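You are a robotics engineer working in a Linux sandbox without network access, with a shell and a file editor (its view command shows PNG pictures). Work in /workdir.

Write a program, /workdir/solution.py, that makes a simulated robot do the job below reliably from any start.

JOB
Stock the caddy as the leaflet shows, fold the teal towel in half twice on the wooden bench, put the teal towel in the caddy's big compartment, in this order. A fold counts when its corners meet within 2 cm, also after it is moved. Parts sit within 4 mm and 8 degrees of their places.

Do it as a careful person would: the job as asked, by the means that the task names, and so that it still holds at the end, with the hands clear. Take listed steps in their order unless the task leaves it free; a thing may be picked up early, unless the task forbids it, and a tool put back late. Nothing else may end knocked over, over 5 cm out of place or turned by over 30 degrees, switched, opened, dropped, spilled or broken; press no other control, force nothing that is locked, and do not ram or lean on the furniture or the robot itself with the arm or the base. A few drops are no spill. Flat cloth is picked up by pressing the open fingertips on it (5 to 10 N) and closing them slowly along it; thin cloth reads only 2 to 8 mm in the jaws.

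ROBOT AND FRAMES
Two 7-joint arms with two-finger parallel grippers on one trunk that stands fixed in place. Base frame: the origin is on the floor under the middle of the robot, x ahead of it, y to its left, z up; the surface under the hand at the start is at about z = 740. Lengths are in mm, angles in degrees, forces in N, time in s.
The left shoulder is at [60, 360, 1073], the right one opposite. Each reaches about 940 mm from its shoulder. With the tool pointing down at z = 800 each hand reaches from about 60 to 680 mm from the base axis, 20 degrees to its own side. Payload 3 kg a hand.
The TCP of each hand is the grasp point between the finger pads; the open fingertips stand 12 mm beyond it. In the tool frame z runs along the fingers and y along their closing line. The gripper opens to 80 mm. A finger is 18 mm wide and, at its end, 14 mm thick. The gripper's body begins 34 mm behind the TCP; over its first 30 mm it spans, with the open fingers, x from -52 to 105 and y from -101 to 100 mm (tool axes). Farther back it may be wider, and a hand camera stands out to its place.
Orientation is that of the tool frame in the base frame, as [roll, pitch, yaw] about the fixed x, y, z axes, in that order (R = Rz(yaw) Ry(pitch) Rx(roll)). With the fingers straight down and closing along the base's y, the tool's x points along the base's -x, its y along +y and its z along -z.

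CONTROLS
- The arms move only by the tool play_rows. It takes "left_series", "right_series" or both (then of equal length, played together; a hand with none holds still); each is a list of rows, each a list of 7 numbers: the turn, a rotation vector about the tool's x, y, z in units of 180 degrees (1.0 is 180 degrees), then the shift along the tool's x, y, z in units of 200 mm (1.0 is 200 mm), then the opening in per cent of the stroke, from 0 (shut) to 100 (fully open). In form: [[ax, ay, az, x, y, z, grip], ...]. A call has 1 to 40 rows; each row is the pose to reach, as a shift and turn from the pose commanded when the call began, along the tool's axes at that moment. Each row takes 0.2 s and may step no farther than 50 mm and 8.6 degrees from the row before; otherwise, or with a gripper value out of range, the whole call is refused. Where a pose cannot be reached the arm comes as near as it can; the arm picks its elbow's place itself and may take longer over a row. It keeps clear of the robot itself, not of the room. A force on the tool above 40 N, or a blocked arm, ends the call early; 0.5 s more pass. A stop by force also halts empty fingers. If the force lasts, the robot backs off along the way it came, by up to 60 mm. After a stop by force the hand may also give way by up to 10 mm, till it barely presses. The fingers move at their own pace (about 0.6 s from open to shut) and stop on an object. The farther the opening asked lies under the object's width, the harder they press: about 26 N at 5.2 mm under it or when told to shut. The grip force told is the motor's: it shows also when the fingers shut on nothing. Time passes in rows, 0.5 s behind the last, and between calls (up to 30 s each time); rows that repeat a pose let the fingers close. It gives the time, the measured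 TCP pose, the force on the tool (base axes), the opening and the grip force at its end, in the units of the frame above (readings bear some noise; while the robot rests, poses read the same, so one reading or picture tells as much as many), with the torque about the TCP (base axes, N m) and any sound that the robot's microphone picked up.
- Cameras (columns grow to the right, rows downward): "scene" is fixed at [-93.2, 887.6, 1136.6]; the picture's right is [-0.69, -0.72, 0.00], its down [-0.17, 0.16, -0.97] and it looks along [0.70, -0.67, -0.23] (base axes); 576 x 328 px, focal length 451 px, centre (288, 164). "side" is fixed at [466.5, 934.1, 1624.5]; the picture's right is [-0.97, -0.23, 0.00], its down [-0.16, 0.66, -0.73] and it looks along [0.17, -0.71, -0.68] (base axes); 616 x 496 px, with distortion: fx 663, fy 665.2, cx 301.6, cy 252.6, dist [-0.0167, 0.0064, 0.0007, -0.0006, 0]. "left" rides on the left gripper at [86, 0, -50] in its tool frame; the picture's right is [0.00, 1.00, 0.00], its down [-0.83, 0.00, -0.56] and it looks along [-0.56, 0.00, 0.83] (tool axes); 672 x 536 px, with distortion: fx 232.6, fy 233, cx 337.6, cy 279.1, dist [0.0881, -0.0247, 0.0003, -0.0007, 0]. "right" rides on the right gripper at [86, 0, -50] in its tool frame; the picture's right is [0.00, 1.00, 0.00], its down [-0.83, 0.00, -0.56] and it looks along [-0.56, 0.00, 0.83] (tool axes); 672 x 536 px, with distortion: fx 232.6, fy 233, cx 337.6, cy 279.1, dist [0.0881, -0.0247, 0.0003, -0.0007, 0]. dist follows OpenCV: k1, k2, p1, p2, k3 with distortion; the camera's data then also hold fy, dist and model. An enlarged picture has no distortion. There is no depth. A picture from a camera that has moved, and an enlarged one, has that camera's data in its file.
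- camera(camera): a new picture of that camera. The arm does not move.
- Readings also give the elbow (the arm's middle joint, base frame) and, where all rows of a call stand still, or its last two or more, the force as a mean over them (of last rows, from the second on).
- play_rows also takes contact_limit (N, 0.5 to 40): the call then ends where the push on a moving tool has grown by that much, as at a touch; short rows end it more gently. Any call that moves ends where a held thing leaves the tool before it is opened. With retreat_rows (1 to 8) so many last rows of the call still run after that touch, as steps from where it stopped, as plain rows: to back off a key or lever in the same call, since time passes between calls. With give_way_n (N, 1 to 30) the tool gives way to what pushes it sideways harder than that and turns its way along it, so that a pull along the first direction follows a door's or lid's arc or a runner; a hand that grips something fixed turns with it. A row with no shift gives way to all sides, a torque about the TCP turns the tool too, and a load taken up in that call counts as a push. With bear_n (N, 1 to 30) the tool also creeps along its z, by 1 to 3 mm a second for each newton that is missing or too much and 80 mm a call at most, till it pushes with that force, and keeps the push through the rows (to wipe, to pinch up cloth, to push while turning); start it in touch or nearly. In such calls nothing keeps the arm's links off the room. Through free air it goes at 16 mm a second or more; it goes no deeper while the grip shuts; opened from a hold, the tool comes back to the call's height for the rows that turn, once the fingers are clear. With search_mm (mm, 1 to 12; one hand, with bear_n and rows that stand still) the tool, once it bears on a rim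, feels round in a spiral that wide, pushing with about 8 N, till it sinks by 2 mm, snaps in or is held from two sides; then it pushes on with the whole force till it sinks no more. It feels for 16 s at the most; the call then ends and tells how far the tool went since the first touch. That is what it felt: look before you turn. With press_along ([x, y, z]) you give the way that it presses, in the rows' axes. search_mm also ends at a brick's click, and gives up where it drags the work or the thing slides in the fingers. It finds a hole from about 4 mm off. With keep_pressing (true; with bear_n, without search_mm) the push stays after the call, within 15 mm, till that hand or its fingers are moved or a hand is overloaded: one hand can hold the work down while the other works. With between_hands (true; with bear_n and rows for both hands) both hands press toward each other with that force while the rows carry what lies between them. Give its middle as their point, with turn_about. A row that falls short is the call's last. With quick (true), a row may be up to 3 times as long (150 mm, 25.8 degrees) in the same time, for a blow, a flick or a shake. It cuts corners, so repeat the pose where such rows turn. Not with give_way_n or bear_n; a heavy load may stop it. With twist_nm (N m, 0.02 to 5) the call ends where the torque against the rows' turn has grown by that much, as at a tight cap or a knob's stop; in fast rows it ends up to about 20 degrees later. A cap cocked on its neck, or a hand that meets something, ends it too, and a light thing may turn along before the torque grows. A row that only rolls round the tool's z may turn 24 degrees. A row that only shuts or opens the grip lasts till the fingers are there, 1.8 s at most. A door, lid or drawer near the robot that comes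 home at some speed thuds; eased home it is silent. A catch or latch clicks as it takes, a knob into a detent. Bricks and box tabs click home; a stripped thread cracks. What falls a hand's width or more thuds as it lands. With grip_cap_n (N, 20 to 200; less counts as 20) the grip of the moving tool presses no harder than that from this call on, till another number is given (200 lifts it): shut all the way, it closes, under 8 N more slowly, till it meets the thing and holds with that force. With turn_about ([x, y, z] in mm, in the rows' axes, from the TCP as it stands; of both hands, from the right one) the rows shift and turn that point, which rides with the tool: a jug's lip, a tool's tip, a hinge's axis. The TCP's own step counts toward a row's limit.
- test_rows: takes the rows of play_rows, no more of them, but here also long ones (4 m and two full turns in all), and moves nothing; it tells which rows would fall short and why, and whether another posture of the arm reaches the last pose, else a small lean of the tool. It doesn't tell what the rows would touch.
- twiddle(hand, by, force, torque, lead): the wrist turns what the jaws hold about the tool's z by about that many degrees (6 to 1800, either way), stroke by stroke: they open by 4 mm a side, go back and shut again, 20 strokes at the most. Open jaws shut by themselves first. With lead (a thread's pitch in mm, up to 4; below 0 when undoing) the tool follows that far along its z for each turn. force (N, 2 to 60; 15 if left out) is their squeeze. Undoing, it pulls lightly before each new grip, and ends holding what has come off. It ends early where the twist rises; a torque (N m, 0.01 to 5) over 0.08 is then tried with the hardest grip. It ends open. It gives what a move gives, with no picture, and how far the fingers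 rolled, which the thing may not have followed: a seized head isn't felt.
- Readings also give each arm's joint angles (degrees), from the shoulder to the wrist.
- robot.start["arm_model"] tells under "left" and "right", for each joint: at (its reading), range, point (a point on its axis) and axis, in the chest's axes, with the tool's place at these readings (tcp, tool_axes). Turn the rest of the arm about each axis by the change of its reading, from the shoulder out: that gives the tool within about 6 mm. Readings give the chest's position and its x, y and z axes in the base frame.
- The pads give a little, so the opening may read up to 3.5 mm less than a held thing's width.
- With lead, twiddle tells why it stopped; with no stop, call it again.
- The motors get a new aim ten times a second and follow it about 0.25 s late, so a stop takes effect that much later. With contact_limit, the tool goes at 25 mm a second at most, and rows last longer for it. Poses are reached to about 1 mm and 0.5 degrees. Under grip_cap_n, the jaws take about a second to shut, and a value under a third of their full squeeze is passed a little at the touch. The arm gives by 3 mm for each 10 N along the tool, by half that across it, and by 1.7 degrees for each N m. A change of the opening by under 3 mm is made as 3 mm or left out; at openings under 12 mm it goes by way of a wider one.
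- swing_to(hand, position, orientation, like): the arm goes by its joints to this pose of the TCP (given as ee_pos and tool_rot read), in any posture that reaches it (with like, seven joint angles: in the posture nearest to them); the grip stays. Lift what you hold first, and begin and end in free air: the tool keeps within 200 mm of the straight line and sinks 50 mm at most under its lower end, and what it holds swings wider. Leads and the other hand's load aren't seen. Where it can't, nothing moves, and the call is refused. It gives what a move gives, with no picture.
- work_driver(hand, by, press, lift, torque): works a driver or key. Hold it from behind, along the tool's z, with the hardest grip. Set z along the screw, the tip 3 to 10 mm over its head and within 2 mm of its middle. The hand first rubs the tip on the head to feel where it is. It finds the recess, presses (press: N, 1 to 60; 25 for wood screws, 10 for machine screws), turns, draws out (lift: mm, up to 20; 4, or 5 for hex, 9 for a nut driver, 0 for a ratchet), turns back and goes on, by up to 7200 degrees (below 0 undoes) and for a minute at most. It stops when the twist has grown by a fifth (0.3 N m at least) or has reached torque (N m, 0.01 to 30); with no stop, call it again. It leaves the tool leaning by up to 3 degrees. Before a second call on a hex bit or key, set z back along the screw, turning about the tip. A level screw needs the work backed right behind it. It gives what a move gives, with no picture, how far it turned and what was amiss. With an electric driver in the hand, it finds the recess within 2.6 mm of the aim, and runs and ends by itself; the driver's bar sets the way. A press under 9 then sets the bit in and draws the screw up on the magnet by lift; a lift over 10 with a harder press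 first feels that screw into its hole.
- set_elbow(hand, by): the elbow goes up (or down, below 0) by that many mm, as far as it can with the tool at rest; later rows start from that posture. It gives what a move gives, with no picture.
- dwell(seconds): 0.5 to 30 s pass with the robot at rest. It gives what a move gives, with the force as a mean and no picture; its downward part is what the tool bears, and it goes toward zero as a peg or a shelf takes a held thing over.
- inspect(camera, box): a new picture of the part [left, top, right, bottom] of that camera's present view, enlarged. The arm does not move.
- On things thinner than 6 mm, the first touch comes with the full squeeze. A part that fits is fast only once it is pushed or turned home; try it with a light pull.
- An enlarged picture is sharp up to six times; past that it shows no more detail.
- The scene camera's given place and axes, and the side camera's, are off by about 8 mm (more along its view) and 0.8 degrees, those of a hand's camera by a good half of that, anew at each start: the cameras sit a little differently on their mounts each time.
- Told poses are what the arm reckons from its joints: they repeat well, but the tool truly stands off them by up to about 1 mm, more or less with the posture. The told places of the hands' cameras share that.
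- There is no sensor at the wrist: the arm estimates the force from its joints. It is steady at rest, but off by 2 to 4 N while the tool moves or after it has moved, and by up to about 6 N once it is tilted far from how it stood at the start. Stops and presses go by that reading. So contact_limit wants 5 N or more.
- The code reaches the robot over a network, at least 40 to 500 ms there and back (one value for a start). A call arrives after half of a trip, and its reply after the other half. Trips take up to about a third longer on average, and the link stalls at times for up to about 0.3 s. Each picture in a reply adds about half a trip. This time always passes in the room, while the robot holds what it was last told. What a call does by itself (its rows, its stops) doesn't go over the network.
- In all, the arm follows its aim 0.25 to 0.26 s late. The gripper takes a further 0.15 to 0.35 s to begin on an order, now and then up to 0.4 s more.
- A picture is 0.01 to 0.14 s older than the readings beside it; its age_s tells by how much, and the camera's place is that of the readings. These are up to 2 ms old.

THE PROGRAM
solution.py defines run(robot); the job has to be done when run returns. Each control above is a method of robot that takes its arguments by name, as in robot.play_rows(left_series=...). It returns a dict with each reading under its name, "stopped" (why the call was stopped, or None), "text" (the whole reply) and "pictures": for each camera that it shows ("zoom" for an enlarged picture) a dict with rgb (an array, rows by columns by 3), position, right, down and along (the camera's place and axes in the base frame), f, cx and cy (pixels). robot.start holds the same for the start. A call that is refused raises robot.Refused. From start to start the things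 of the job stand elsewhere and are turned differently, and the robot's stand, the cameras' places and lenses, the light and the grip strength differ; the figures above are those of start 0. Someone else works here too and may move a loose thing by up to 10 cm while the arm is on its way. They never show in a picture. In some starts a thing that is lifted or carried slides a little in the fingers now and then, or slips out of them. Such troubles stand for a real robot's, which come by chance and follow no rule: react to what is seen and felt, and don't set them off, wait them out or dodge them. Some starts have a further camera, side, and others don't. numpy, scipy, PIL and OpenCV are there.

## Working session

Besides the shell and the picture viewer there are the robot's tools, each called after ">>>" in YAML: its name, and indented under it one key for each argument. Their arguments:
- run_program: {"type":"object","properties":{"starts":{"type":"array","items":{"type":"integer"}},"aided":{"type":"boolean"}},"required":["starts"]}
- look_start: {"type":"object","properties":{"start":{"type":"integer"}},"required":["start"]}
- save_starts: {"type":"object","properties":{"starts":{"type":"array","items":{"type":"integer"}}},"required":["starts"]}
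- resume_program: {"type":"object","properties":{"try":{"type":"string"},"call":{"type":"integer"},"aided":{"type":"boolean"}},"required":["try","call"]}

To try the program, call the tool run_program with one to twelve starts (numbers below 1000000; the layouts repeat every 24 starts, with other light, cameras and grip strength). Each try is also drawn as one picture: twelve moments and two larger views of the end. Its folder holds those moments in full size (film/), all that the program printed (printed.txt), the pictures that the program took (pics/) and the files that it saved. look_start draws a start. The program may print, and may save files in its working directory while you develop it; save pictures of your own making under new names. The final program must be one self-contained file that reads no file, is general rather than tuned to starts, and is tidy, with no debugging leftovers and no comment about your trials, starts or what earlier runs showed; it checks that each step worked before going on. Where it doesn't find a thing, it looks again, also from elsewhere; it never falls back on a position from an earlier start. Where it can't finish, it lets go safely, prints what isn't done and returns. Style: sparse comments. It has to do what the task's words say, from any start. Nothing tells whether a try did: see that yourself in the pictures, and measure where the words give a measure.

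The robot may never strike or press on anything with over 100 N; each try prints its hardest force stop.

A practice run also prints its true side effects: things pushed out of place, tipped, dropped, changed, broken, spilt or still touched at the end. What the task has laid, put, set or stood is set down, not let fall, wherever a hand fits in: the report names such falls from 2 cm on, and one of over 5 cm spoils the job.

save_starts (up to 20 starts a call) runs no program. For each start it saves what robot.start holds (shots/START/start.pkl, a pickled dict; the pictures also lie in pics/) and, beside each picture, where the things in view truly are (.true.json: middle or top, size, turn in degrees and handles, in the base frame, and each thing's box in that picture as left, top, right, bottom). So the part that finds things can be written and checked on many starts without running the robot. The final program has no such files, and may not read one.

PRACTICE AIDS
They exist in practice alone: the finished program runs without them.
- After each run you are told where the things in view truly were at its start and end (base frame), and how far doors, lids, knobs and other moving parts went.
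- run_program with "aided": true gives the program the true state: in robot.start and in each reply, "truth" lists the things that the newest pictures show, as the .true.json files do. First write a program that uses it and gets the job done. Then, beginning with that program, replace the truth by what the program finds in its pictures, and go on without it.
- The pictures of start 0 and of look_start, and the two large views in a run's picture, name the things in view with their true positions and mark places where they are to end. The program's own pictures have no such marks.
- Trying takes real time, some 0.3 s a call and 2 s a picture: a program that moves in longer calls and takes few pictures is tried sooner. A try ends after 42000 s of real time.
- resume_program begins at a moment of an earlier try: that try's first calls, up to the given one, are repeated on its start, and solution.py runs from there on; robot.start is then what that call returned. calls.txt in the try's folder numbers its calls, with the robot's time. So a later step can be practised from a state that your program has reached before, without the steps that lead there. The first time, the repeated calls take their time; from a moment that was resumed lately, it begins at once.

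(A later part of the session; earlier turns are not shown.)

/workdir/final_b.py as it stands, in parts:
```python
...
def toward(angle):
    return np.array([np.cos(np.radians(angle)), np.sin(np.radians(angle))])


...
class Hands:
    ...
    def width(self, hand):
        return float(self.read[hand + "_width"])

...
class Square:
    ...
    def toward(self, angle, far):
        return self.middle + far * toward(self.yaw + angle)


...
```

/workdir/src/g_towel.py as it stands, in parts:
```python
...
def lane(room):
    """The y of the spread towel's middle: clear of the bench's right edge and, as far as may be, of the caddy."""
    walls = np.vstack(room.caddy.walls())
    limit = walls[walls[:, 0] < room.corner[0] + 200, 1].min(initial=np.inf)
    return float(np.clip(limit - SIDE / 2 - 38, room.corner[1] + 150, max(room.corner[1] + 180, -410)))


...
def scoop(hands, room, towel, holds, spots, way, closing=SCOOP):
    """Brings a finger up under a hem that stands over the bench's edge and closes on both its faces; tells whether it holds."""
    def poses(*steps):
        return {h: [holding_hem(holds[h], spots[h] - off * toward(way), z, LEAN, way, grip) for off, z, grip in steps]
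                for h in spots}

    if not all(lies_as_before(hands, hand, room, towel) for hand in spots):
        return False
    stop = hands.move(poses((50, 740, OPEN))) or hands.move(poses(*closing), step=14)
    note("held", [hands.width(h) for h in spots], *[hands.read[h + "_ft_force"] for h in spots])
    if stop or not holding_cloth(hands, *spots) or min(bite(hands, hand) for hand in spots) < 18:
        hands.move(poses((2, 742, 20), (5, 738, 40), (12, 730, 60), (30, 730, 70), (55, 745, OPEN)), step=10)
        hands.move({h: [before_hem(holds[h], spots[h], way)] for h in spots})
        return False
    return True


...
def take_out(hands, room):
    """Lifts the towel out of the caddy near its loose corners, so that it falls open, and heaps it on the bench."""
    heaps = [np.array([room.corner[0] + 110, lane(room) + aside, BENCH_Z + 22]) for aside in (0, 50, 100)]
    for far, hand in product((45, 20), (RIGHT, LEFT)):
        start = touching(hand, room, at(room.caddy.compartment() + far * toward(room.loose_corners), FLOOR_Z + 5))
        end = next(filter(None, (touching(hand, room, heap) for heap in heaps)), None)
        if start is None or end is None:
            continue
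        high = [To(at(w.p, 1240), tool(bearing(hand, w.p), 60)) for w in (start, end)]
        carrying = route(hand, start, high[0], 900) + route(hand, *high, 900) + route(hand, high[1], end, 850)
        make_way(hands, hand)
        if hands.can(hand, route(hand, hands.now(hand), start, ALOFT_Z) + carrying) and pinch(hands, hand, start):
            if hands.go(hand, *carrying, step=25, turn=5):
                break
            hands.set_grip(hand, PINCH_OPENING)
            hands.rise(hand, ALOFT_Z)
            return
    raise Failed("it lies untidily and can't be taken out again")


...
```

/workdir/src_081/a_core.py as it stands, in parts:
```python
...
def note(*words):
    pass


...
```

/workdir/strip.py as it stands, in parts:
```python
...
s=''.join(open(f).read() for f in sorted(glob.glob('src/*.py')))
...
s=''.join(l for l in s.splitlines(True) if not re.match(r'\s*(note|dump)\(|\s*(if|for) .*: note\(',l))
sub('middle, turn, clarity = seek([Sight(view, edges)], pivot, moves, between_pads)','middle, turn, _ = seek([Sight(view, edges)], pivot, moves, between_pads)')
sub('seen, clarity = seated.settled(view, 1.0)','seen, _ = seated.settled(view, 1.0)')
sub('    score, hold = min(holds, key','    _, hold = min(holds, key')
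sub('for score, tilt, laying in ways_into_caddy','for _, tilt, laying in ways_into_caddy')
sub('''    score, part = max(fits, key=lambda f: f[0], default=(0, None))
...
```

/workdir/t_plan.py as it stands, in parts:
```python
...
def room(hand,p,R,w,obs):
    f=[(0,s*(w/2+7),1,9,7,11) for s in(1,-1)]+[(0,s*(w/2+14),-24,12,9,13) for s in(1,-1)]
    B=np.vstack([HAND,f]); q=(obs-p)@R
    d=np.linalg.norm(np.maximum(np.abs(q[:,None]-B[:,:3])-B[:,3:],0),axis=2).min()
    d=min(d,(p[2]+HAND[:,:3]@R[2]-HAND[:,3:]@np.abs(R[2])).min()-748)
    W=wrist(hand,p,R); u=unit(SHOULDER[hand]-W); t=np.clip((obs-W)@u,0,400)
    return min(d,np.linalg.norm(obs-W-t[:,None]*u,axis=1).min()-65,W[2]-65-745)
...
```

```bash
cd /workdir; ls runs | tail -20; ls runs/081* | head; d=$(ls -d runs/*1054* runs/081*/*1054* 2>/dev/null); echo $d; df -h . | tail -1
```

```text
081_start1044
081_start1045
081_start1046
081_start1047
081_start1048
081_start1049
081_start1050
081_start1051
081_start1052
081_start1053
081_start1054
081_start1055
082_start1046
083_start1046
084_start1046
085_start1046
086_start1046
087_start1046
088_start1046
089_start1046
runs/081_start1044:
calls.txt
film.png
printed.txt
solution.py

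runs/081_start1045:
calls.txt
film.png
printed.txt
runs/081_start1054
/dev/vda        252G   17G   65G  21% /
```

```bash
cd /workdir; sed -n 290,316p src/g_towel.py; cat strip.py; cat build.sh; cat meas.py; cat m081.txt | head -3
```

```text
        ends = {h: (hem[LEFT] + hem[RIGHT]) / 2 + (side * half + 2.5) * along + (spots[h][0] - corners[h][0] + 6) * inward
                for h, side in SIDES}
        note("ends", *[e - room.corner for e in ends.values()])

        def short_of(far, z, lean=LEAN, grip=0.0):
            return abreast({h: ends[h] + far * inward for h in ends}, z, lean, grip)

        together(hands, short_of(55, 815, 34), short_of(16, 780, 40), short_of(0, 757), step=15)
        together(hands, *[short_of(0, z, LEAN, grip) for z, grip in ((759, 14), (761, 24), (760, 34), (758, 34))])
        together(hands, short_of(-30, 760, LEAN, 34), short_of(-45, 790, LEAN, 34), short_of(-70, 900, 30, 34), step=14)

    for hand in (RIGHT, LEFT):
        hands.swing(hand, both(-35, ALOFT_Z, 22, OPEN)[hand], HEM_POSTURE[hand])
    ready = not hands.move({h: [before_hem(HEM_HOLD[h], spots[h])] for h in spots})
    if ready and scoop(hands, room, towel, HEM_HOLD, spots, 0):
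        together(hands, both(0, 790, 36), both(0, 900, 28), step=30)
        for height in (1006, 1011, 1002):
            hem = trail(height) if holding_cloth(hands, LEFT, RIGHT) else None
            if hem is not None and holding_cloth(hands, LEFT, RIGHT):
                lay_back(hem)
                break
        else:
            together(hands, both(150, 900, 30), both(150, 765, 30), *[both(150, 765, 30, 30)] * 3, both(0, 900, 30, 30), step=20)
    hands.go(LEFT, To(hands.p(LEFT) + (-40, 60, 90)))
    hands.park(LEFT)


"""src/*.py -> solution.py without the development log calls"""
import glob,re,ast,sys
s=''.join(open(f).read() for f in sorted(glob.glob('src/*.py')))
def sub(a,b):
    global s
    assert s.count(a)==1,(a,s.count(a)); s=s.replace(a,b)
sub('def note(*words):\n    pass\n\n\n','')
sub('return note("STOCKED", colour)','return')
s=''.join(l for l in s.splitlines(True) if not re.match(r'\s*(note|dump)\(|\s*(if|for) .*: note\(',l))
sub('middle, turn, clarity = seek([Sight(view, edges)], pivot, moves, between_pads)','middle, turn, _ = seek([Sight(view, edges)], pivot, moves, between_pads)')
sub('seen, clarity = seated.settled(view, 1.0)','seen, _ = seated.settled(view, 1.0)')
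sub('    score, hold = min(holds, key','    _, hold = min(holds, key')
sub('for score, tilt, laying in ways_into_caddy','for _, tilt, laying in ways_into_caddy')
sub('''    score, part = max(fits, key=lambda f: f[0], default=(0, None))
    return score, part''','''    return max(fits, key=lambda f: f[0], default=(0, None))''')
assert 'note(' not in s and 'dump(' not in s
t=ast.parse(s)
# names that are stored but never read
for fn in [n for n in ast.walk(t) if isinstance(n,ast.FunctionDef)]:
    st={n.id for n in ast.walk(fn) if isinstance(n,ast.Name) and isinstance(n.ctx,ast.Store)}|{a.arg for a in fn.args.args}
    ld={n.id for n in ast.walk(fn) if isinstance(n,ast.Name) and isinstance(n.ctx,ast.Load)}
    if st-ld-{'_','self'}: print('unused in',fn.name,st-ld-{'_','self'})
ld={n.id for n in ast.walk(t) if isinstance(n,ast.Name) and isinstance(n.ctx,ast.Load)}|{n.attr for n in ast.walk(t) if isinstance(n,ast.Attribute) and isinstance(n.ctx,ast.Load)}
top={n.name for n in ast.walk(t) if isinstance(n,(ast.FunctionDef,ast.ClassDef))}|{n.id for b in t.body if isinstance(b,ast.Assign) for n in ast.walk(b) if isinstance(n,ast.Name) and isinstance(n.ctx,ast.Store)}|{n.attr for n in ast.walk(t) if isinstance(n,ast.Attribute) and isinstance(n.ctx,ast.Store)}|{a.name for b in t.body if isinstance(b,ast.ImportFrom) for a in b.names}
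print('never read:',top-ld-{'__init__','run'})
open(sys.argv[1] if len(sys.argv)>1 else 'solution.py','w').write(s)
print(len(s.splitlines()),'lines, longest',max(map(len,s.splitlines())))
#!/bin/bash
# build.sh [probe.py] : src + dev + probe -> solution.py ; build.sh final : src only
if [ "$1" = final ]; then cat src/*.py > solution.py; else cat src/*.py dev.py $1 > solution.py; fi
python3 -m py_compile solution.py
import numpy as np, sys
S=dict(green=(45,107,821),red=(-45,107,821),yellow=(0,107,821),orange=(108,107,805),blue=(-108,107,805),purple=(108,20,768),pink=(108,-76,768))
# line: start | caddy x y yaw | 7 x (x y z) | 4 corners
for l in open(sys.argv[1]):
    v=np.array(l.replace('|',' ').split(),float); s=int(v[0]); c=v[1:3]; P=v[4:25].reshape(7,3); C=v[25:].reshape(4,3)
    L=np.array(list(S.values()),float)
    def off(a):
        a=np.radians(a); R=np.array([[np.cos(a),-np.sin(a)],[np.sin(a),np.cos(a)]])
        return np.linalg.norm(np.c_[P[:,:2]-c-L[:,:2]@R.T,P[:,2]-L[:,2]],axis=1)
    o=off(v[3])
    print(s,'worst part %.1f mm'%o.max(),'largest corner gap %.1f mm'%max(np.linalg.norm(a-b) for a in C for b in C))
1044|711 109 -177|673 1 821 762 6 821 717 3 821 611 -3 805 825 9 805 605 85 768 599 179 768|797 214 749 803 213 748 803 211 746 795 211 745
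1045|702 123 -78|815 101 821 796 189 821 806 146 821 829 40 805 783 252 805 743 21 768 649 2 768|586 190 749 586 196 747 586 192 746 589 183 745
1046|719 18 -79|832 -6 821 815 83 821 823 39 821 843 -69 805 803 145 805 759 -84 768 665 -102 768|763 -7 746 763 0 745 788 45 745 763 -8 751
```

```bash
cd /workdir; cat runs/081_start1054/printed.txt | head; grep -n -i -E "force|stop" runs/081_start1054/calls.txt | cut -c1-260 | head; wc -l runs/08[01]_start*/calls.txt; head -5 runs/081_start1054/calls.txt | cut -c1-300
```

```text
Done: the caddy is stocked, and the towel lies folded in its big compartment.
   289 runs/080_start1032/calls.txt
   322 runs/080_start1033/calls.txt
   295 runs/080_start1034/calls.txt
   264 runs/080_start1035/calls.txt
   277 runs/080_start1036/calls.txt
   368 runs/080_start1037/calls.txt
   286 runs/080_start1038/calls.txt
   350 runs/080_start1039/calls.txt
   102 runs/080_start1040/calls.txt
   341 runs/080_start1041/calls.txt
   278 runs/080_start1042/calls.txt
   357 runs/080_start1043/calls.txt
   291 runs/081_start1044/calls.txt
   285 runs/081_start1045/calls.txt
   311 runs/081_start1046/calls.txt
   326 runs/081_start1047/calls.txt
   335 runs/081_start1048/calls.txt
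   349 runs/081_start1049/calls.txt
   309 runs/081_start1050/calls.txt
   328 runs/081_start1051/calls.txt
   275 runs/081_start1052/calls.txt
   410 runs/081_start1053/calls.txt
   305 runs/081_start1054/calls.txt
   284 runs/081_start1055/calls.txt
  7337 total
1 1.8 s play_rows
2 1.9 s camera
3 5.7 s play_rows
4 9.3 s play_rows
5 9.4 s camera
```

```bash
cd /workdir; cat src/f_stock.py
```

```text
# ---------------------------------------------------------------- stocking

LEAFLET_STEPS = (("red", "yellow", "green"), ("blue", "orange"), ("purple", "pink"))
OVER_ALL_Z = 912.0
OTHER = {LEFT: RIGHT, RIGHT: LEFT}


def tilts_for(part, goal):
    if not goal.upright:
        return 62, 90, -90, 110, -110, 130, -130
    if part.kind == BRUSH:
        return (62,)
    return (0, 15, -15, 30, -30, 42, -42, 52, -52) + (62, -62) * (not part.upright)


def in_tool(part, tilt):
    """A part as it lies in the jaws, where this tilt of the hand stands it upright."""
    axis = tool(0, tilt)[2]
    return Part(part.colour, -part.kind.held_at * axis, axis, part.kind)


def carrying_height(part):
    return OVER_ALL_Z + KINDS[part.colour].held_at


def placings(hand, room, grip, goal):
    """Poses from which to let go of a part (`grip`, in the tool's axes) at its goal, the best first."""
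    cloud, tilt, found = room.cloud(goal.colour), np.degrees(np.arctan2(-grip.axis[0], -grip.axis[2])), []
    for early in (0, 5, 10):
        poses = poses_at(hand, goal, tilt, cloud, grip, early, -2)
        found += [(score - early / 4 - abs(tilt) / 40, pose) for score, pose in poses]
        if poses and poses[0][0] > AMPLE - 4:
            break
    return sorted(found, key=lambda f: -f[0])


def graspings(hand, room, part, tilt):
    raised = 3.5 * (part.kind == BRUSH or part.kind == BOTTLE and part.upright)
    return poses_at(hand, part, tilt, room.cloud(part.colour), in_tool(part, tilt), raised, -5)


def stocking_order(caddy):
    """The leaflet's steps; within a step, the farthest socket first."""
    return [c for step in LEAFLET_STEPS for c in sorted(step, key=lambda c: -dist(caddy.socket(c), SHOULDER[LEFT]))]


def outlook(room, caddy):
    """The merit of the hardest placing if the caddy stood there."""
    trial, worst = Room(room.corner, room.caddy), AMPLE
    trial.caddy, trial.parts, trial.stocked = caddy, room.parts, list(room.stocked)
    for colour in (c for c in stocking_order(caddy) if c not in room.stocked):
        best, goal = -9.0, trial.seated(colour)
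        hands = (LEFT,) if KINDS[colour] == BRUSH else (LEFT, RIGHT)
        for hand, tilt in [(h, t) for h in hands for t in tilts_for(room.parts[colour], goal)]:
            if best < min(worst, 6):
                best = max([best] + [score for score, _ in placings(hand, trial, in_tool(goal, tilt), goal)[:1]])
        worst = min(worst, best)
        trial.stocked.append(colour)
    return worst


def leeway(pose):
    return [To(pose.p - 8 * UP), To(pose.p + backing(pose.R)), To(pose.p + 60 * UP)]


def transfer(hands, room, hand, part, goal, failed=(), to_beat=-99):
    """The merit and the grasp of the best way to a goal that the arm can go, or None."""
    options = []
    for tilt in tilts_for(part, goal):
        grasps = [(g, 6 * sum(h == hand and turn_between(w.R, grasp.R) < 28 and dist(w.p, grasp.p) < 22 for h, w in failed), grasp)
                  for g, grasp in graspings(hand, room, part, tilt)]
        grasps.sort(key=lambda g: g[1] - g[0])
        places = placings(hand, room, in_tool(part, tilt), goal) if grasps else []
        options += [(min(g + 2, p, 10) + (g + p) / 20 - abs(tilt) / 15 - doubt, min(g + 2, p) - doubt, grasp, place)
                    for g, doubt, grasp in grasps[:6:2] for p, place in places[:14] if min(g + 2, p) - doubt > to_beat]
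    if options:
        make_way(hands, hand)
    height, refused = carrying_height(part), []
    for _, score, grasp, place in sorted(options, key=lambda o: -o[0]):
        if len(refused) > 25:
            break
        if grasp in refused or place in refused:
            continue
        there = route(hand, hands.now(hand), grasp, height)
        if not hands.can(hand, there):
            refused.append(grasp)
        elif not hands.can(hand, there + route(hand, grasp, place, height) + leeway(place)):
            refused.append(place)
        else:
            note("transfer", hand, part.colour, score, "refused", len(refused), "grasp", grasp.p, yaw_and_tilt(hand, grasp.p, grasp.R), grasp.R[2, 1] * 57, "place", place.p, yaw_and_tilt(hand, place.p, place.R))
            return score, grasp
    return None


def make_way(hands, hand):
    other = OTHER[hand]
    if dist(hands.p(other), PARKED[other].p) > 30:
        hands.travel(other, PARKED[other], 1020)


def find_caddy(hands, hand, near):
    for far, turn, tilt in ((330, 0, -15), (400, 30, 0), (400, -30, 0)):
        hands.travel(hand, viewpoint(hand, at(near, WALL_Z), far, turn, tilt, 1020), 1020)
        view = hands.look(hand)
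        caddy = spot_caddy(view)
        if caddy is not None:
            caddy, clarity = caddy.fitted(view)
            if clarity > 1.5:
                return caddy
    raise Failed("the caddy is not to be seen")


def find_parts(hands, room, wanted):
    """Looks over the bench for these parts, and notes all loose ones on the way; returns those not found."""
    make_way(hands, LEFT)
    missing = set(wanted)
    for offset, turn in (((70, 310), 0), ((90, 420), -30), ((40, 250), 40), ((0, 20), 0), ((-90, 170), -40), ((0, -230), 0)):
        hands.travel(LEFT, viewpoint(LEFT, at(room.caddy.xy + offset, 760), 350, turn, -15, 1000), 1000)
        hands.set_grip(LEFT, OPEN)
        view = hands.look(LEFT)
        for colour in set(KINDS) - set(room.stocked):
            score, part = spot_part(view, colour, room.caddy, room.plan)
            if score > (3.1 if KINDS[colour] == BRUSH else 2.5):
                room.parts[colour] = part
                missing.discard(colour)
        if not missing:
            break
    return missing


def look_round(hands, place):
    """Views of a place from four sides."""
    hand = min(SHOULDER, key=lambda h: dist(SHOULDER[h][:2], place) - 60 * (h == LEFT))
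    make_way(hands, hand)
    views = []
    for turn, tilt in ((60, -10), (0, -15), (-60, -10), (-180, -25)):
        pose = viewpoint(hand, at(place, 760), 300, turn * (1 if hand == LEFT else -1), tilt, 975)
        if posture(hand, pose.p, pose.R)[0] > 0:
            hands.travel(hand, To(pose.p, pose.R, OPEN), 975)
            views.append(hands.look(hand))
    return views


def search(hands, room, colour, near):
    """Finds a part however it lies: near a place, else in its socket or elsewhere on the bench."""
    areas = ((0, 0), (60, 300), (-130, 150), (-60, -250), (40, 540))
    for place in [near[:2]] + [room.caddy.xy + offset for offset in areas]:
        for _ in range(2):
            place = np.minimum(place, (900, 700))
            score, part = locate(look_round(hands, place), colour, room.caddy, place)
            note("located", colour, "from", place, "at", part.foot, part.axis * 10, score * 10)
            if score > 2.25 and dist(part.point(50)[:2], place) < 110:
                return part
            if score < 2.05:
                break
            place = part.point(50)[:2]
    raise Failed(f"the {colour} {KINDS[colour].name} is not to be found")


def pick(hands, hand, part, grasp):
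    """Closes the fingers on a part; returns it as held, or None."""
    kind = part.kind
    hands.travel(hand, To(grasp.p + 80 * UP, grasp.R, kind.opening), carrying_height(part))
    view = hands.look(hand)
    seen, clarity = part.settled(view, 2.0)
    if dist(seen.foot, part.foot) > 6:
        seen, clarity = seen.settled(view, 2.0)
    note("before grasp", seen.foot, seen.foot - part.foot, "clarity", clarity * 10, "like", seen.likeness(view) * 10)
    moved = dist(seen.point(kind.held_at), part.point(kind.held_at))
    if moved > 18 or clarity < 1.35 or seen.likeness(view) < (0.25 if clarity > 1.7 else 0.4):
        return None
    p = grasp.p + seen.point(kind.held_at) - part.point(kind.held_at)
    R = grasp.R if part.upright else about("z", heading(seen.axis) - heading(part.axis)) @ grasp.R
    up = unit(UP - R[:, 1] * R[2, 1])
    hands.go(hand, To(p + 32 * up, R), step=25)
    centring = [To(p + 6 * up), *[To(grip=kind.width + 1)] * 3] * (kind == BRUSH)
    hands.go(hand, *centring, To(p), step=10, contact_limit=8)
    if hands.p(hand)[2] < p[2] + 9 and -3 < hands.set_grip(hand, 0) - kind.width < 1.4:
        note("holds", hands.width(hand), hands.p(hand) - p)
        return Held(seen, hands.look(hand), hands.now(hand), hands.width(hand))
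    note("MISSED", hands.width(hand), hands.p(hand) - p)
    let_go(hands, hand, kind)
    return None


def let_go(hands, hand, kind):
    hands.set_grip(hand, kind.opening)
    now = hands.now(hand)
    hands.go(hand, To(now.p + backing(now.R) * (now.R[2, 0] < 0)), step=12)
    hands.go(hand, To(hands.p(hand) + 70 * UP), step=20)


def holding(hands, hand, kind):
    return hands.width(hand) > min(kind.width, 16) - 5


def hover(hands, room, hand, part, goal, height, shunned=()):
    """Brings the held part to a height over its goal; returns how early it is to be let go, or None."""
    now = hands.now(hand)
    near = dist(part.foot[:2], goal.foot[:2]) < 45 and part.axis @ goal.axis > 0.85 and part.foot[2] > goal.foot[2] + height - 12
    options = [(score - near * turn_between(now.R, pose.R) / 9, pose)
               for score, pose in placings(hand, room, part.carried(now, TOOL), goal)
               if all(turn_between(pose.R, R) > 12 for R in shunned)]
    for _, place in sorted(options, key=lambda o: -o[0])[:12]:
        lowered = part.carried(now, place).foot[2] - goal.foot[2]
        end = To(place.p + (height - lowered) * UP, place.R)
        short = near and turn_between(now.R, place.R) < 25
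        path = [end] if short else route(hand, now, end, carrying_height(part))
        if hands.can(hand, path + leeway(place)):
            note("hover", yaw_and_tilt(hand, place.p, place.R), "early", lowered, "merit", _)
            return None if hands.go(hand, *path, step=15 if short else 36) else lowered
    return None


def lower(hands, hand, part, mouth, depth):
    """Lowers the held part's foot through a mouth; returns how deep it got and whether it met anything."""
    p = hands.p(hand) + mouth - part.foot
    hands.go(hand, To(p + 10 * UP), step=10)
    met = hands.go(hand, To(p - depth * UP), step=5, contact_limit=7)
    note("sunk", p[2] - hands.p(hand)[2], "of", depth, hands.read[hand + "_ft_force"], hands.read[hand + "_joint angles"])
    return p[2] - hands.p(hand)[2], met


def put_in(hands, room, hand, held):
    """Lowers the held part into its socket; tells whether it is in."""
    colour, kind = held.part.colour, held.part.kind
    depth = SOCKETS[colour][2] - FLOOR_Z
    part, early, shunned, nudges = held.part.carried(TOOL, hands.now(hand)), None, [], [0, 0, 3, -3]
    for _ in range(8):
        if early is None:
            early = hover(hands, room, hand, part, room.seated(colour), depth + 28, shunned)
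        if early is None or not nudges or not holding(hands, hand, kind):
            return False
        view, now = hands.look(hand), hands.now(hand)
        part = held.follow(view)
        caddy = room.caddy.fitted(view)[0]
        mouth, sure = caddy.aim(view, colour, room.stocked)
        note("caddy", caddy.xy - room.caddy.xy, caddy.yaw - room.caddy.yaw, "aim", mouth - caddy.socket(colour), sure * 10, "miss", mouth - part.foot)
        if sure < 1.6:
            room.caddy, early = find_caddy(hands, hand, room.caddy.xy), None
            part = part.carried(now, hands.now(hand))
            continue
        room.caddy = caddy
        if part.axis[2] < np.cos(np.radians(3)):
            early = hover(hands, room, hand, part, room.seated(colour), depth + 28, shunned)
            part = part.carried(now, hands.now(hand))
            if early is None:
                return False
        mouth = at(mouth + nudges.pop(0) * np.cross(hands.R(hand)[:, 1], UP), FLOOR_Z + depth)
        sunk, met = lower(hands, hand, part, mouth, depth - early - 1)
        if sunk > max(depth - 19, 5.5) and holding(hands, hand, kind):
            part = held.follow(hands.look(hand), sunk)
            note("verify", part.point(sunk) - mouth)
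            if dist(part.point(sunk)[:2], mouth[:2]) < 9:
                return True
        now = hands.now(hand)
        part = held.part.carried(TOOL, now)
        hands.go(hand, To(now.p + (sunk + 28) * UP), step=10)
        if not met and sunk < depth - early - 4:
            shunned.append(now.R)
            part, early = part.carried(now, hands.now(hand)), None
    return False


def put_down(hands, room, hand, held, goal):
    """Stands or lays the held part on a level place; tells whether it got there."""
    part = held.part.carried(TOOL, hands.now(hand))
    for height in (45, 35):
        if hover(hands, room, hand, part, goal, height) is None or not holding(hands, hand, part.kind):
            return False
        now = hands.now(hand)
        part = held.follow(hands.look(hand))
        if part.axis @ goal.axis > np.cos(np.radians(4)):
            break
    lower(hands, hand, part.carried(now, hands.now(hand)), goal.foot, 4)
    return True


def in_place(hands, hand, room, colour):
    """Whether a part is seen to stand in its socket, from one of several sides."""
    for turn, tilt in ((0, -15), (60, -10), (-60, -10)):
        hands.travel(hand, viewpoint(hand, room.caddy.socket(colour), 270, turn, tilt), OVER_ALL_Z + 60)
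        view = hands.look(hand)
        room.caddy = room.caddy.fitted(view)[0]
        seated = room.seated(colour)
        seen, clarity = seated.settled(view, 1.0)
        note("in place?", colour, seen.foot - seated.foot, clarity * 10, seen.likeness(view) * 10)
        if seen.likeness(view) > 0.25 and dist(seen.foot, seated.foot) < (9 if seen.kind == BRUSH else 4):
            return True
    return False


def stops_for(room, part):
    """Ways for a part to wait in the big compartment till it is taken anew: standing, or else lying."""
    spots = [room.caddy.point(u, v, FLOOR_Z) for u in (-80, -35, 10) for v in (-75, -28, 15)]
    if part.kind != BRUSH:
        yield Part(part.colour, min(spots, key=lambda p: max(dist(p, shoulder) for shoulder in SHOULDER.values())))
    if not part.upright:
        middle = at(room.caddy.compartment(), FLOOR_Z + max(radius for _, radius in part.kind.profile))
        for angle in (0, 45, -45, 90, -90, 180, 135, -135):
            axis = at(toward(angle), 0)
            yield Part(part.colour, middle - part.kind.sides[-1][2] / 2 * axis, axis)


def choose_move(hands, room, part, failed):
    """The next move: the part with its hold, the hand (None if no move is possible), the grasp, and any stop on the way."""
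    goal, best, to_beat = room.seated(part.colour), (part, None, None, None), -9
    for hand in SHOULDER:
        direct = transfer(hands, room, hand, part, goal, failed, to_beat)
        if direct is not None:
            best, to_beat = (part, hand, direct[1], None), direct[0] + 2
        if to_beat >= (4 if part.upright else 0):
            return best
    demands = [least for least in (4, 0, -4) if least > to_beat + 1] + [to_beat]
    for least, held, stop, hand in product(demands, part.holds(), stops_for(room, part), SHOULDER):
        relay = transfer(hands, room, hand, held, stop, failed, least)
        if relay is not None and any(transfer(hands, room, h, stop, goal, (), max(to_beat, 0)) for h in (OTHER[hand], hand)):
            return held, hand, relay[1], stop
    return best


def put_back(hands, hand, part, grasp):
    kind = part.kind
    if not hands.go(hand, *route(hand, hands.now(hand), To(grasp.p + 25 * UP, grasp.R), carrying_height(part)), step=30):
        hands.go(hand, To(grasp.p + 4 * UP * (kind == BRUSH)), step=5, contact_limit=6)
        let_go(hands, hand, kind)
    elif holding(hands, hand, kind):
        raise Failed(f"the {kind.name} can't be put back")


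def carry(hands, room, part, hand, grasp, stop):
    """Takes a part to a stop or to its socket; tells whether it got there."""
    make_way(hands, hand)
    held = pick(hands, hand, part, grasp)
    if held is None:
        return False
    grasp = hands.now(hand)
    if put_in(hands, room, hand, held) if stop is None else put_down(hands, room, hand, held, stop):
        let_go(hands, hand, part.kind)
        return stop is not None or in_place(hands, hand, room, part.colour)
    if holding(hands, hand, part.kind):
        put_back(hands, hand, part, grasp)
    return False


def seat(hands, room, colour):
    """Moves a part till it stands in its socket; after a mishap it is sought afresh."""
    failed, blocked = [], 0
    for _ in range(8):
        planned = room.caddy
        part, hand, grasp, stop = choose_move(hands, room, room.parts[colour], failed)
        blocked += hand is None
        if blocked > 2:
            break
        if hand is not None and carry(hands, room, part, hand, grasp, stop):
            if stop is None or stop.upright:
                room.parts[colour] = stop or room.seated(colour)
            else:
                room.parts[colour] = search(hands, room, colour, stop.point(50))
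        else:
            near = part.foot if hand is None else hands.p(hand)
            for arm in SHOULDER if hand is None else ():
                hands.park(arm)
            make_way(hands, LEFT)
            room.caddy = find_caddy(hands, LEFT, room.caddy.xy)
            find_parts(hands, room, [])
            room.parts[colour] = search(hands, room, colour, near)
            if dist(planned.xy, room.caddy.xy) > 25:
                draw_caddy_near(hands, room)
            if hand is not None and dist(room.parts[colour].foot, part.foot) < 15:
                failed.append((hand, grasp))
        if room.is_seated(room.parts[colour]):
            room.stocked.append(colour)
            return note("STOCKED", colour)
    raise Failed(f"the {colour} {KINDS[colour].name} is not in its socket")


def draw_caddy_near(hands, room):
    """Pulls the caddy a little toward the robot by its wall, where its far sockets are out of reach."""
    caddy = room.caddy
    outlooks = {pull: outlook(room, Caddy(caddy.xy - (pull, 0), caddy.yaw)) for pull in (0, 20, 36)}
    pull = min(p for p, score in outlooks.items() if score > min(max(outlooks.values()) - 1, 3))
    note("outlooks", list(outlooks.values()), "pull", pull)
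    if not pull:
        return
    holds = [(caddy.point(-143.7, v, 766), 90) for v in (-80, -28, 25)] + [(caddy.point(u, -133.6, 766), 0) for u in (-90, -35, 20)]
    holds += [(caddy.point(73.6, -28, 766), 90)]
    poses = [To(p, tool(caddy.yaw + way + flip, tilt), 18)
             for p, way in holds for flip in (0, 180) for tilt in (0, 15, -15, -30, -42)]
    cloud = room.cloud()
    for pose in sorted(poses, key=lambda w: -merit(LEFT, w.p, w.R, 18, cloud) - 2 * -w.R[2, 2])[:8]:
        end = To(pose.p - (pull, 0, 0))
        if merit(LEFT, pose.p, pose.R, 18, cloud) > 0 and hands.can(LEFT, route(LEFT, hands.now(LEFT), pose, CLEAR_Z) + [end]):
            hands.travel(LEFT, To(pose.p + 60 * UP, pose.R, 18))
            seen, clarity = caddy.fitted(hands.look(LEFT))
            if clarity > 1.5 and dist(seen.xy, caddy.xy) < 4 and not hands.go(LEFT, pose, step=10, contact_limit=8):
                hands.set_grip(LEFT, 0)
                hands.go(LEFT, end, To(), step=6)
                hands.set_grip(LEFT, 18)
            hands.go(LEFT, To(hands.p(LEFT) + 60 * UP), step=15)
            break
    room.caddy = find_caddy(hands, LEFT, caddy.xy)


def stock_caddy(hands, room):
    for colour in find_parts(hands, room, KINDS):
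        room.parts[colour] = search(hands, room, colour, room.caddy.xy + (60, 300))
    draw_caddy_near(hands, room)
    for colour in stocking_order(room.caddy):
        seat(hands, room, colour)


def find_bench(hands):
    for p, tilt in (((560, -380, 1080), -10), ((600, -460, 1060), -20), ((500, -430, 1100), 0)):
        hands.travel(RIGHT, To(p, tool(0, tilt)), 1020)
        view = hands.look(RIGHT)
        for warmth in (0.08, 0.14, 0.04):
            corner = bench_corner(view, warmth)
            if corner is not None:
                return corner
    raise Failed("the bench's corner is not to be seen")


def get_bearings(hands):
    """Finds the bench and the caddy, and trues both hand cameras on the caddy's sockets."""
    hands.move({RIGHT: [To((560, -380, 1080), tool(0, -10), OPEN)], LEFT: [To((600, 170, 1090), tool(0), OPEN)]})
    caddy = spot_caddy(hands.look(LEFT)) or find_caddy(hands, LEFT, (740, 50))
    for hand in (RIGHT, LEFT):
        make_way(hands, hand)
        for _ in range(3):
            views = []
            for turn, tilt, far in ((-55, -10, 280), (0, -15, 260), (55, -10, 280), (0, 15, 400)):
                hands.travel(hand, viewpoint(hand, caddy.point(15, 25, WALL_Z), far, turn, tilt))
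                views.append(hands.look(hand))
            hands.mount[hand], seen, miss = find_mount(views, caddy)
            note("mount", hands.mount[hand], miss * 100)
            if miss < 0.6:
                caddy = seen
                break
            hands.mount[hand] = np.zeros(6)
            caddy = find_caddy(hands, hand, caddy.xy)
        else:
            raise Failed("the caddy's sockets are not clearly seen")
    make_way(hands, RIGHT)
    return Room(find_bench(hands), caddy)
```

```bash
cd /workdir; grep -h "stopped" runs/0[678]*/printed.txt | sed 's/[0-9.]\+/N/g' | cut -c1-200 | sort | uniq -c | sort -rn | head -20; grep -n -B2 -A3 "stopped" runs/089_start1046/printed.txt | cut -c1-220 | head -60
```

```text
(no output)
```

```bash
cd /workdir; cat q35.py; cat dev.py | head -90; cat gaps.py
```

```text
def run(robot):
    robot = Spy(robot); hands = Hands(robot)
    room = Room(np.array([525., -565.]), Caddy((719, 18), -79)); room.stocked = list(KINDS); room.loose_corners = -79 + 45
    take_out(hands, room)
    put_towel_away(hands, room)
    stand_down(hands, room)


# ---------------------------------------------------------------- DEV ONLY
import time as _time
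_LOG = open("log.txt", "w")
def _fmt(w):
    if isinstance(w, (np.ndarray, list, tuple)):
        try:
            a = np.array(w, float)
            return str(np.round(a, 1 if np.abs(a).max() < 100 else 0).tolist()).replace(".0,", ",").replace(".0]", "]").replace(" ", "")
        except Exception:
            return str(w)
    return "%.1f" % w if isinstance(w, (float, np.floating)) else str(w)
class Spy:
    me = None; origin = np.zeros(3)
    def __init__(s, robot):
        s._r = robot; s.start = robot.start; s.Refused = robot.Refused; s.n = 0; s.t = robot.start.get("t", 0)
        s.truth = {t["name"]: t for t in robot.start.get("truth", [])}; Spy.me = s
    def __getattr__(s, k):
        f = getattr(s._r, k)
        def call(**kw):
            r = f(**kw); s.n += 1; s.t = r.get("t", s.t)
            if k in ("camera", "inspect"):
                for t in r.get("truth", []):
                    s.truth[t["name"]] = t
                    if t["name"] == "teal towel" and DEV_TOWEL:
                        note("  TRUTH", kw["camera"], np.array(t["own_corners"]) - Spy.origin, "top", t["top_z"], "open", str(t["lies_open"]))
            return r
        return call
DEV_TOWEL = True
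def note(*words):
    s = Spy.me
    print("%3d %5.1f" % (s.n, s.t) if s else "", *map(_fmt, words), file=_LOG, flush=True)

def dump(**kw):
    if not Spy.me.truth: return
    import pickle
    s = Spy.me; t = s.truth.get(kw["held"].colour + " " + kw["held"].kind.name); c = {"brush": 77, "bottle": 61, "jar": 24}[kw["held"].kind.name]; note("  TRUE tilt", t["tilt"], "err prior", (kw["held"].point(c) - t["centre"]) @ kw["now"].R, "fit", (kw["fine"].point(c) - t["centre"]) @ kw["now"].R, np.degrees(np.arccos(kw["fine"].axis[2])))
    out = {k: ([vars(x) for x in v] if isinstance(v, list) else {a: b for a, b in vars(v).items() if a != "kind"} if hasattr(v, "__dict__") else v) for k, v in kw.items()}
    pickle.dump((out, t), open("jaws%03d.pkl" % s.n, "wb"))
import re,sys,glob,numpy as np
# corner gaps at each survey after the folds
for f in sys.argv[1:]:
    out=[];stage=0;last=None
    for l in open(f+'/log.txt'):
        if 'FOLD1' in l: stage=1; out.append('|F1')
        if 'FOLD2' in l: stage=2; out.append('|F2')
        if ' stow ' in l: out.append('|S')
        m=re.search(r'TRUTH \w+ (\[\[.*\]\])',l)
        if m and stage:
            c=np.array(eval(m.group(1))); d=sorted(np.linalg.norm(c[i]-c[j]) for i in range(4) for j in range(i))
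            s='%d,%d'%(d[0],d[1]) if d[-1]>200 else '%d'%d[-1]
            if s!=last: out.append(s)
            last=s
    print(f.split('start')[1],' '.join(out))
```

```bash
cd /workdir; grep -h "stopped" runs/0[5678]*/log.txt | sed 's/[0-9.]\+/N/g' | cut -c1-200 | sort | uniq -c | sort -rn | head -20; grep -n -B3 -A3 "stopped" runs/089_start1046/log.txt | cut -c1-220 | head -60
```

```text
     98 N N stopped stopped in row N (left hand): the force on the tool changed by as much as was asked; the commanded pose now lies on the row's line, as far along as the tool got
     26 N N stopped stopped in row N (left hand): the held thing left the tool; the commanded pose is now the measured one
     22 N N stopped stopped in row N (right hand): the force on the tool passed its limit at N N (the readings are from after the stop); the commanded pose is now the measured one
     11  N N stopped stopped in row N (left hand): the force on the tool changed by as much as was asked; the commanded pose now lies on the row's line, as far along as the tool got
      9  N N stopped stopped in row N (left hand): the held thing left the tool; the commanded pose is now the measured one
      6 N N stopped stopped in row N (left hand): the force on the tool passed its limit at N N (the readings are from after the stop); the commanded pose is now the measured one
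      4  N  N stopped stopped in row N (left hand): the held thing left the tool; the commanded pose is now the measured one
      3 N N stopped stopped in row N (right hand): the held thing left the tool; the commanded pose is now the measured one
      2  N  N stopped stopped in row N (left hand): the force on the tool changed by as much as was asked; the commanded pose now lies on the row's line, as far along as the tool got
      1 N N stopped stopped in row N (right hand): the force on the tool changed by as much as was asked; the commanded pose now lies on the row's line, as far along as the tool got
      1 N N stopped stopped in row N (right hand): the arm was blocked; the commanded pose is now the measured one
      1  N N swing left [N,N,-N,N,N,N,N] stopped (left hand): the force on the tool passed its limit at N N (the readings are from after the stop); the commanded pose is now the measured one
      1  N N stopped stopped in row N (right hand): the force on the tool changed by as much as was asked; the commanded pose now lies on the row's line, as far along as the tool got
      1  N N stopped stopped in row N (left hand): the arm was blocked; the commanded pose is now the measured one
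60-121 824.1 as before left 603 100.0
61-122 824.1   TRUTH right [[504,-230,734],[799,-240,741],[794,-523,741],[504,-524,732]] top 750.0 open 1.0
62-122 824.1 as before right 507 100.0
63:124 829.4 stopped stopped in row 9 (left hand): the force on the tool passed its limit at 43 N (the readings are from after the stop); the commanded pose is now the measured one
64-124 829.4 held [62.6,62.2] [-1.6,0.1,-6.7] [-8.5,1.6,9.9]
65-129 840.5 swing left [-30,-26,-1,148,-0,57,-30] None
66-129 840.5 FOLD1
--
118-205 971.8 stow right -18 10.9 [679,93,781] 0.0 0.3 0.3
119-207 980.0   TRUTH right [[565,-431,742],[564,-439,741],[569,-454,746],[569,-455,744]] top 765.0 open 0.28
120-207 980.0 as before right 255 100.0
121:209 984.5 stopped stopped in row 10 (right hand): the force on the tool passed its limit at 51 N (the readings are from after the stop); the commanded pose is now the measured one
122-209 984.5 held [64.8] [1.2,-3.3,-0.3]
123-213 991.4   TRUTH right [[565,-431,742],[564,-439,741],[568,-454,746],[568,-455,744]] top 765.0 open 0.28
124-213 991.4 box [117,49] -0.0 [153,163] 95.0 way [-1.9,-2]
--
128-216 994.7 stow right -18 10.9 [679,93,781] 0.0 0.3 0.3
129-218 1002.5   TRUTH right [[565,-431,742],[564,-439,741],[568,-454,746],[568,-455,744]] top 765.0 open 0.28
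130-218 1002.5 as before right 261 100.0
131:220 1006.7 stopped stopped in row 9 (right hand): the force on the tool passed its limit at 57 N (the readings are from after the stop); the commanded pose is now the measured one
132-220 1006.7 held [66.5] [1.9,-7.6,-3.4]
133:221 1007.8 stopped stopped in row 3 (right hand): the force on the tool passed its limit at 60 N (the readings are from after the stop); the commanded pose is now the measured one
134-224 1013.8   TRUTH right [[566,-432,742],[564,-440,741],[567,-456,746],[568,-456,744]] top 765.0 open 0.28
135-224 1013.8 box [117,46] -0.7 [154,162] 94.6 way [-3.1,0.5]
136-226 1017.2   TRUTH right [[566,-432,742],[564,-440,741],[567,-456,746],[568,-456,744]] top 765.0 open 0.28
--
170-288 1186.2 hold 32.4 354 66
171-293 1192.4   TRUTH right [[728,-218,741],[691,-453,741],[719,-208,752],[734,-222,756]] top 792.0 open 0.28
172-293 1192.4 drag 10.0 [-3.5,0] [[241,268,176],[290,180,180]] z 754.8 True
173:294 1198.4 stopped stopped in row 26 (right hand): the force on the tool passed its limit at 40 N (the readings are from after the stop); the commanded pose is now the measured one
174-297 1201.5   TRUTH right [[540,-300,741],[520,-503,686],[558,-288,747],[565,-301,750]] top 776.0 open 0.21
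175-297 1201.5 towel [-49.7,92.4] 16.8 area 18.3 filled 44.0 creases 12 [234,148] False
176-297 1201.5 hold 5.9 354 66
--
227-384 1365.6 box [116,125] 0.4 [149,297] 96.9 way [-0.2,0.6]
228-386 1367.9   TRUTH right [[568,-290,741],[567,-585,739],[569,-579,742],[570,-287,743]] top 753.0 open 0.52
229-386 1367.9 as before right 454 100.0
230:388 1372.2 stopped stopped in row 9 (right hand): the force on the tool passed its limit at 51 N (the readings are from after the stop); the commanded pose is now the measured one
231-388 1372.2 held [73.2] [-1.9,-1.9,0.9]
232-391 1377.6 FOLD2
233-393 1380.0   TRUTH right [[568,-290,741],[569,-586,739],[571,-581,741],[570,-287,743]] top 754.0 open 0.52
234-393 1380.0 box [116,124] 0.6 [149,298] 96.5 way [0.3,0.4]
235-395 1382.3   TRUTH right [[568,-290,741],[569,-586,739],[571,-581,741],[570,-287,743]] top 754.0 open 0.52
236-395 1382.3 as before right 454 100.0
237:397 1386.4 stopped stopped in row 9 (right hand): the force on the tool passed its limit at 56 N (the readings are from after the stop); the commanded pose is now the measured one
238-397 1386.4 held [79.4] [-0.9,0.5,0.1]
239-400 1391.2 FOLD2
240-402 1393.9   TRUTH right [[568,-290,741],[570,-586,739],[572,-581,741],[570,-287,743]] top 754.0 open 0.52
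241-402 1393.9 box [117,125] 0.8 [150,299] 95.9 way [0.4,-0.7]
242-404 1396.3   TRUTH right [[568,-290,741],[570,-586,739],[572,-581,741],[570,-287,743]] top 754.0 open 0.52
243-404 1396.3 as before right 458 100.0
244:406 1400.5 stopped stopped in row 9 (right hand): the force on the tool passed its limit at 51 N (the readings are from after the stop); the commanded pose is now the measured one
245-406 1400.5 held [73] [-1.2,-0.6,0.2]
246-409 1406.2 FOLD2
247-411 1408.7   TRUTH right [[568,-290,741],[571,-586,738],[572,-581,741],[570,-287,743]] top 754.0 open 0.51
248-411 1408.7 box [117,124] 0.8 [150,299] 95.9 way [0.4,0.3]
249-413 1411.0   TRUTH right [[568,-290,741],[571,-586,738],[572,-581,741],[570,-287,743]] top 754.0 open 0.51
250-413 1411.0 as before right 459 100.0
251:415 1415.2 stopped stopped in row 9 (right hand): the force on the tool passed its limit at 56 N (the readings are from after the stop); the commanded pose is now the measured one
252-415 1415.2 held [71] [-2,-1.5,0.9]
```

```bash
cd /workdir; python3 - <<'E'
p='src/g_towel.py'; s=open(p).read()
a='''    note("held", [hands.width(h) for h in spots], *[hands.read[h + "_ft_force"] for h in spots])
'''
b=a+'''    if stop and "passed its limit" in stop:
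        # a finger has met the bench, whose edge stands farther out than it was seen
        room.corner = room.corner - 3 * np.round(toward(way))
'''
assert s.count(a)==1; s=s.replace(a,b)
a='room.corner[0] + 110, lane(room) + aside'
assert s.count(a)==1; s=s.replace(a,'room.corner[0] + 130, lane(room) + aside')
open(p,'w').write(s)
E
python3 strip.py final_c.py && cp final_c.py solution.py && python3 -m py_compile solution.py && cp -r src src_090; diff final_b.py final_c.py | grep -c '^[<>]'
```

```text
never read: set()
2138 lines, longest 132
96
```

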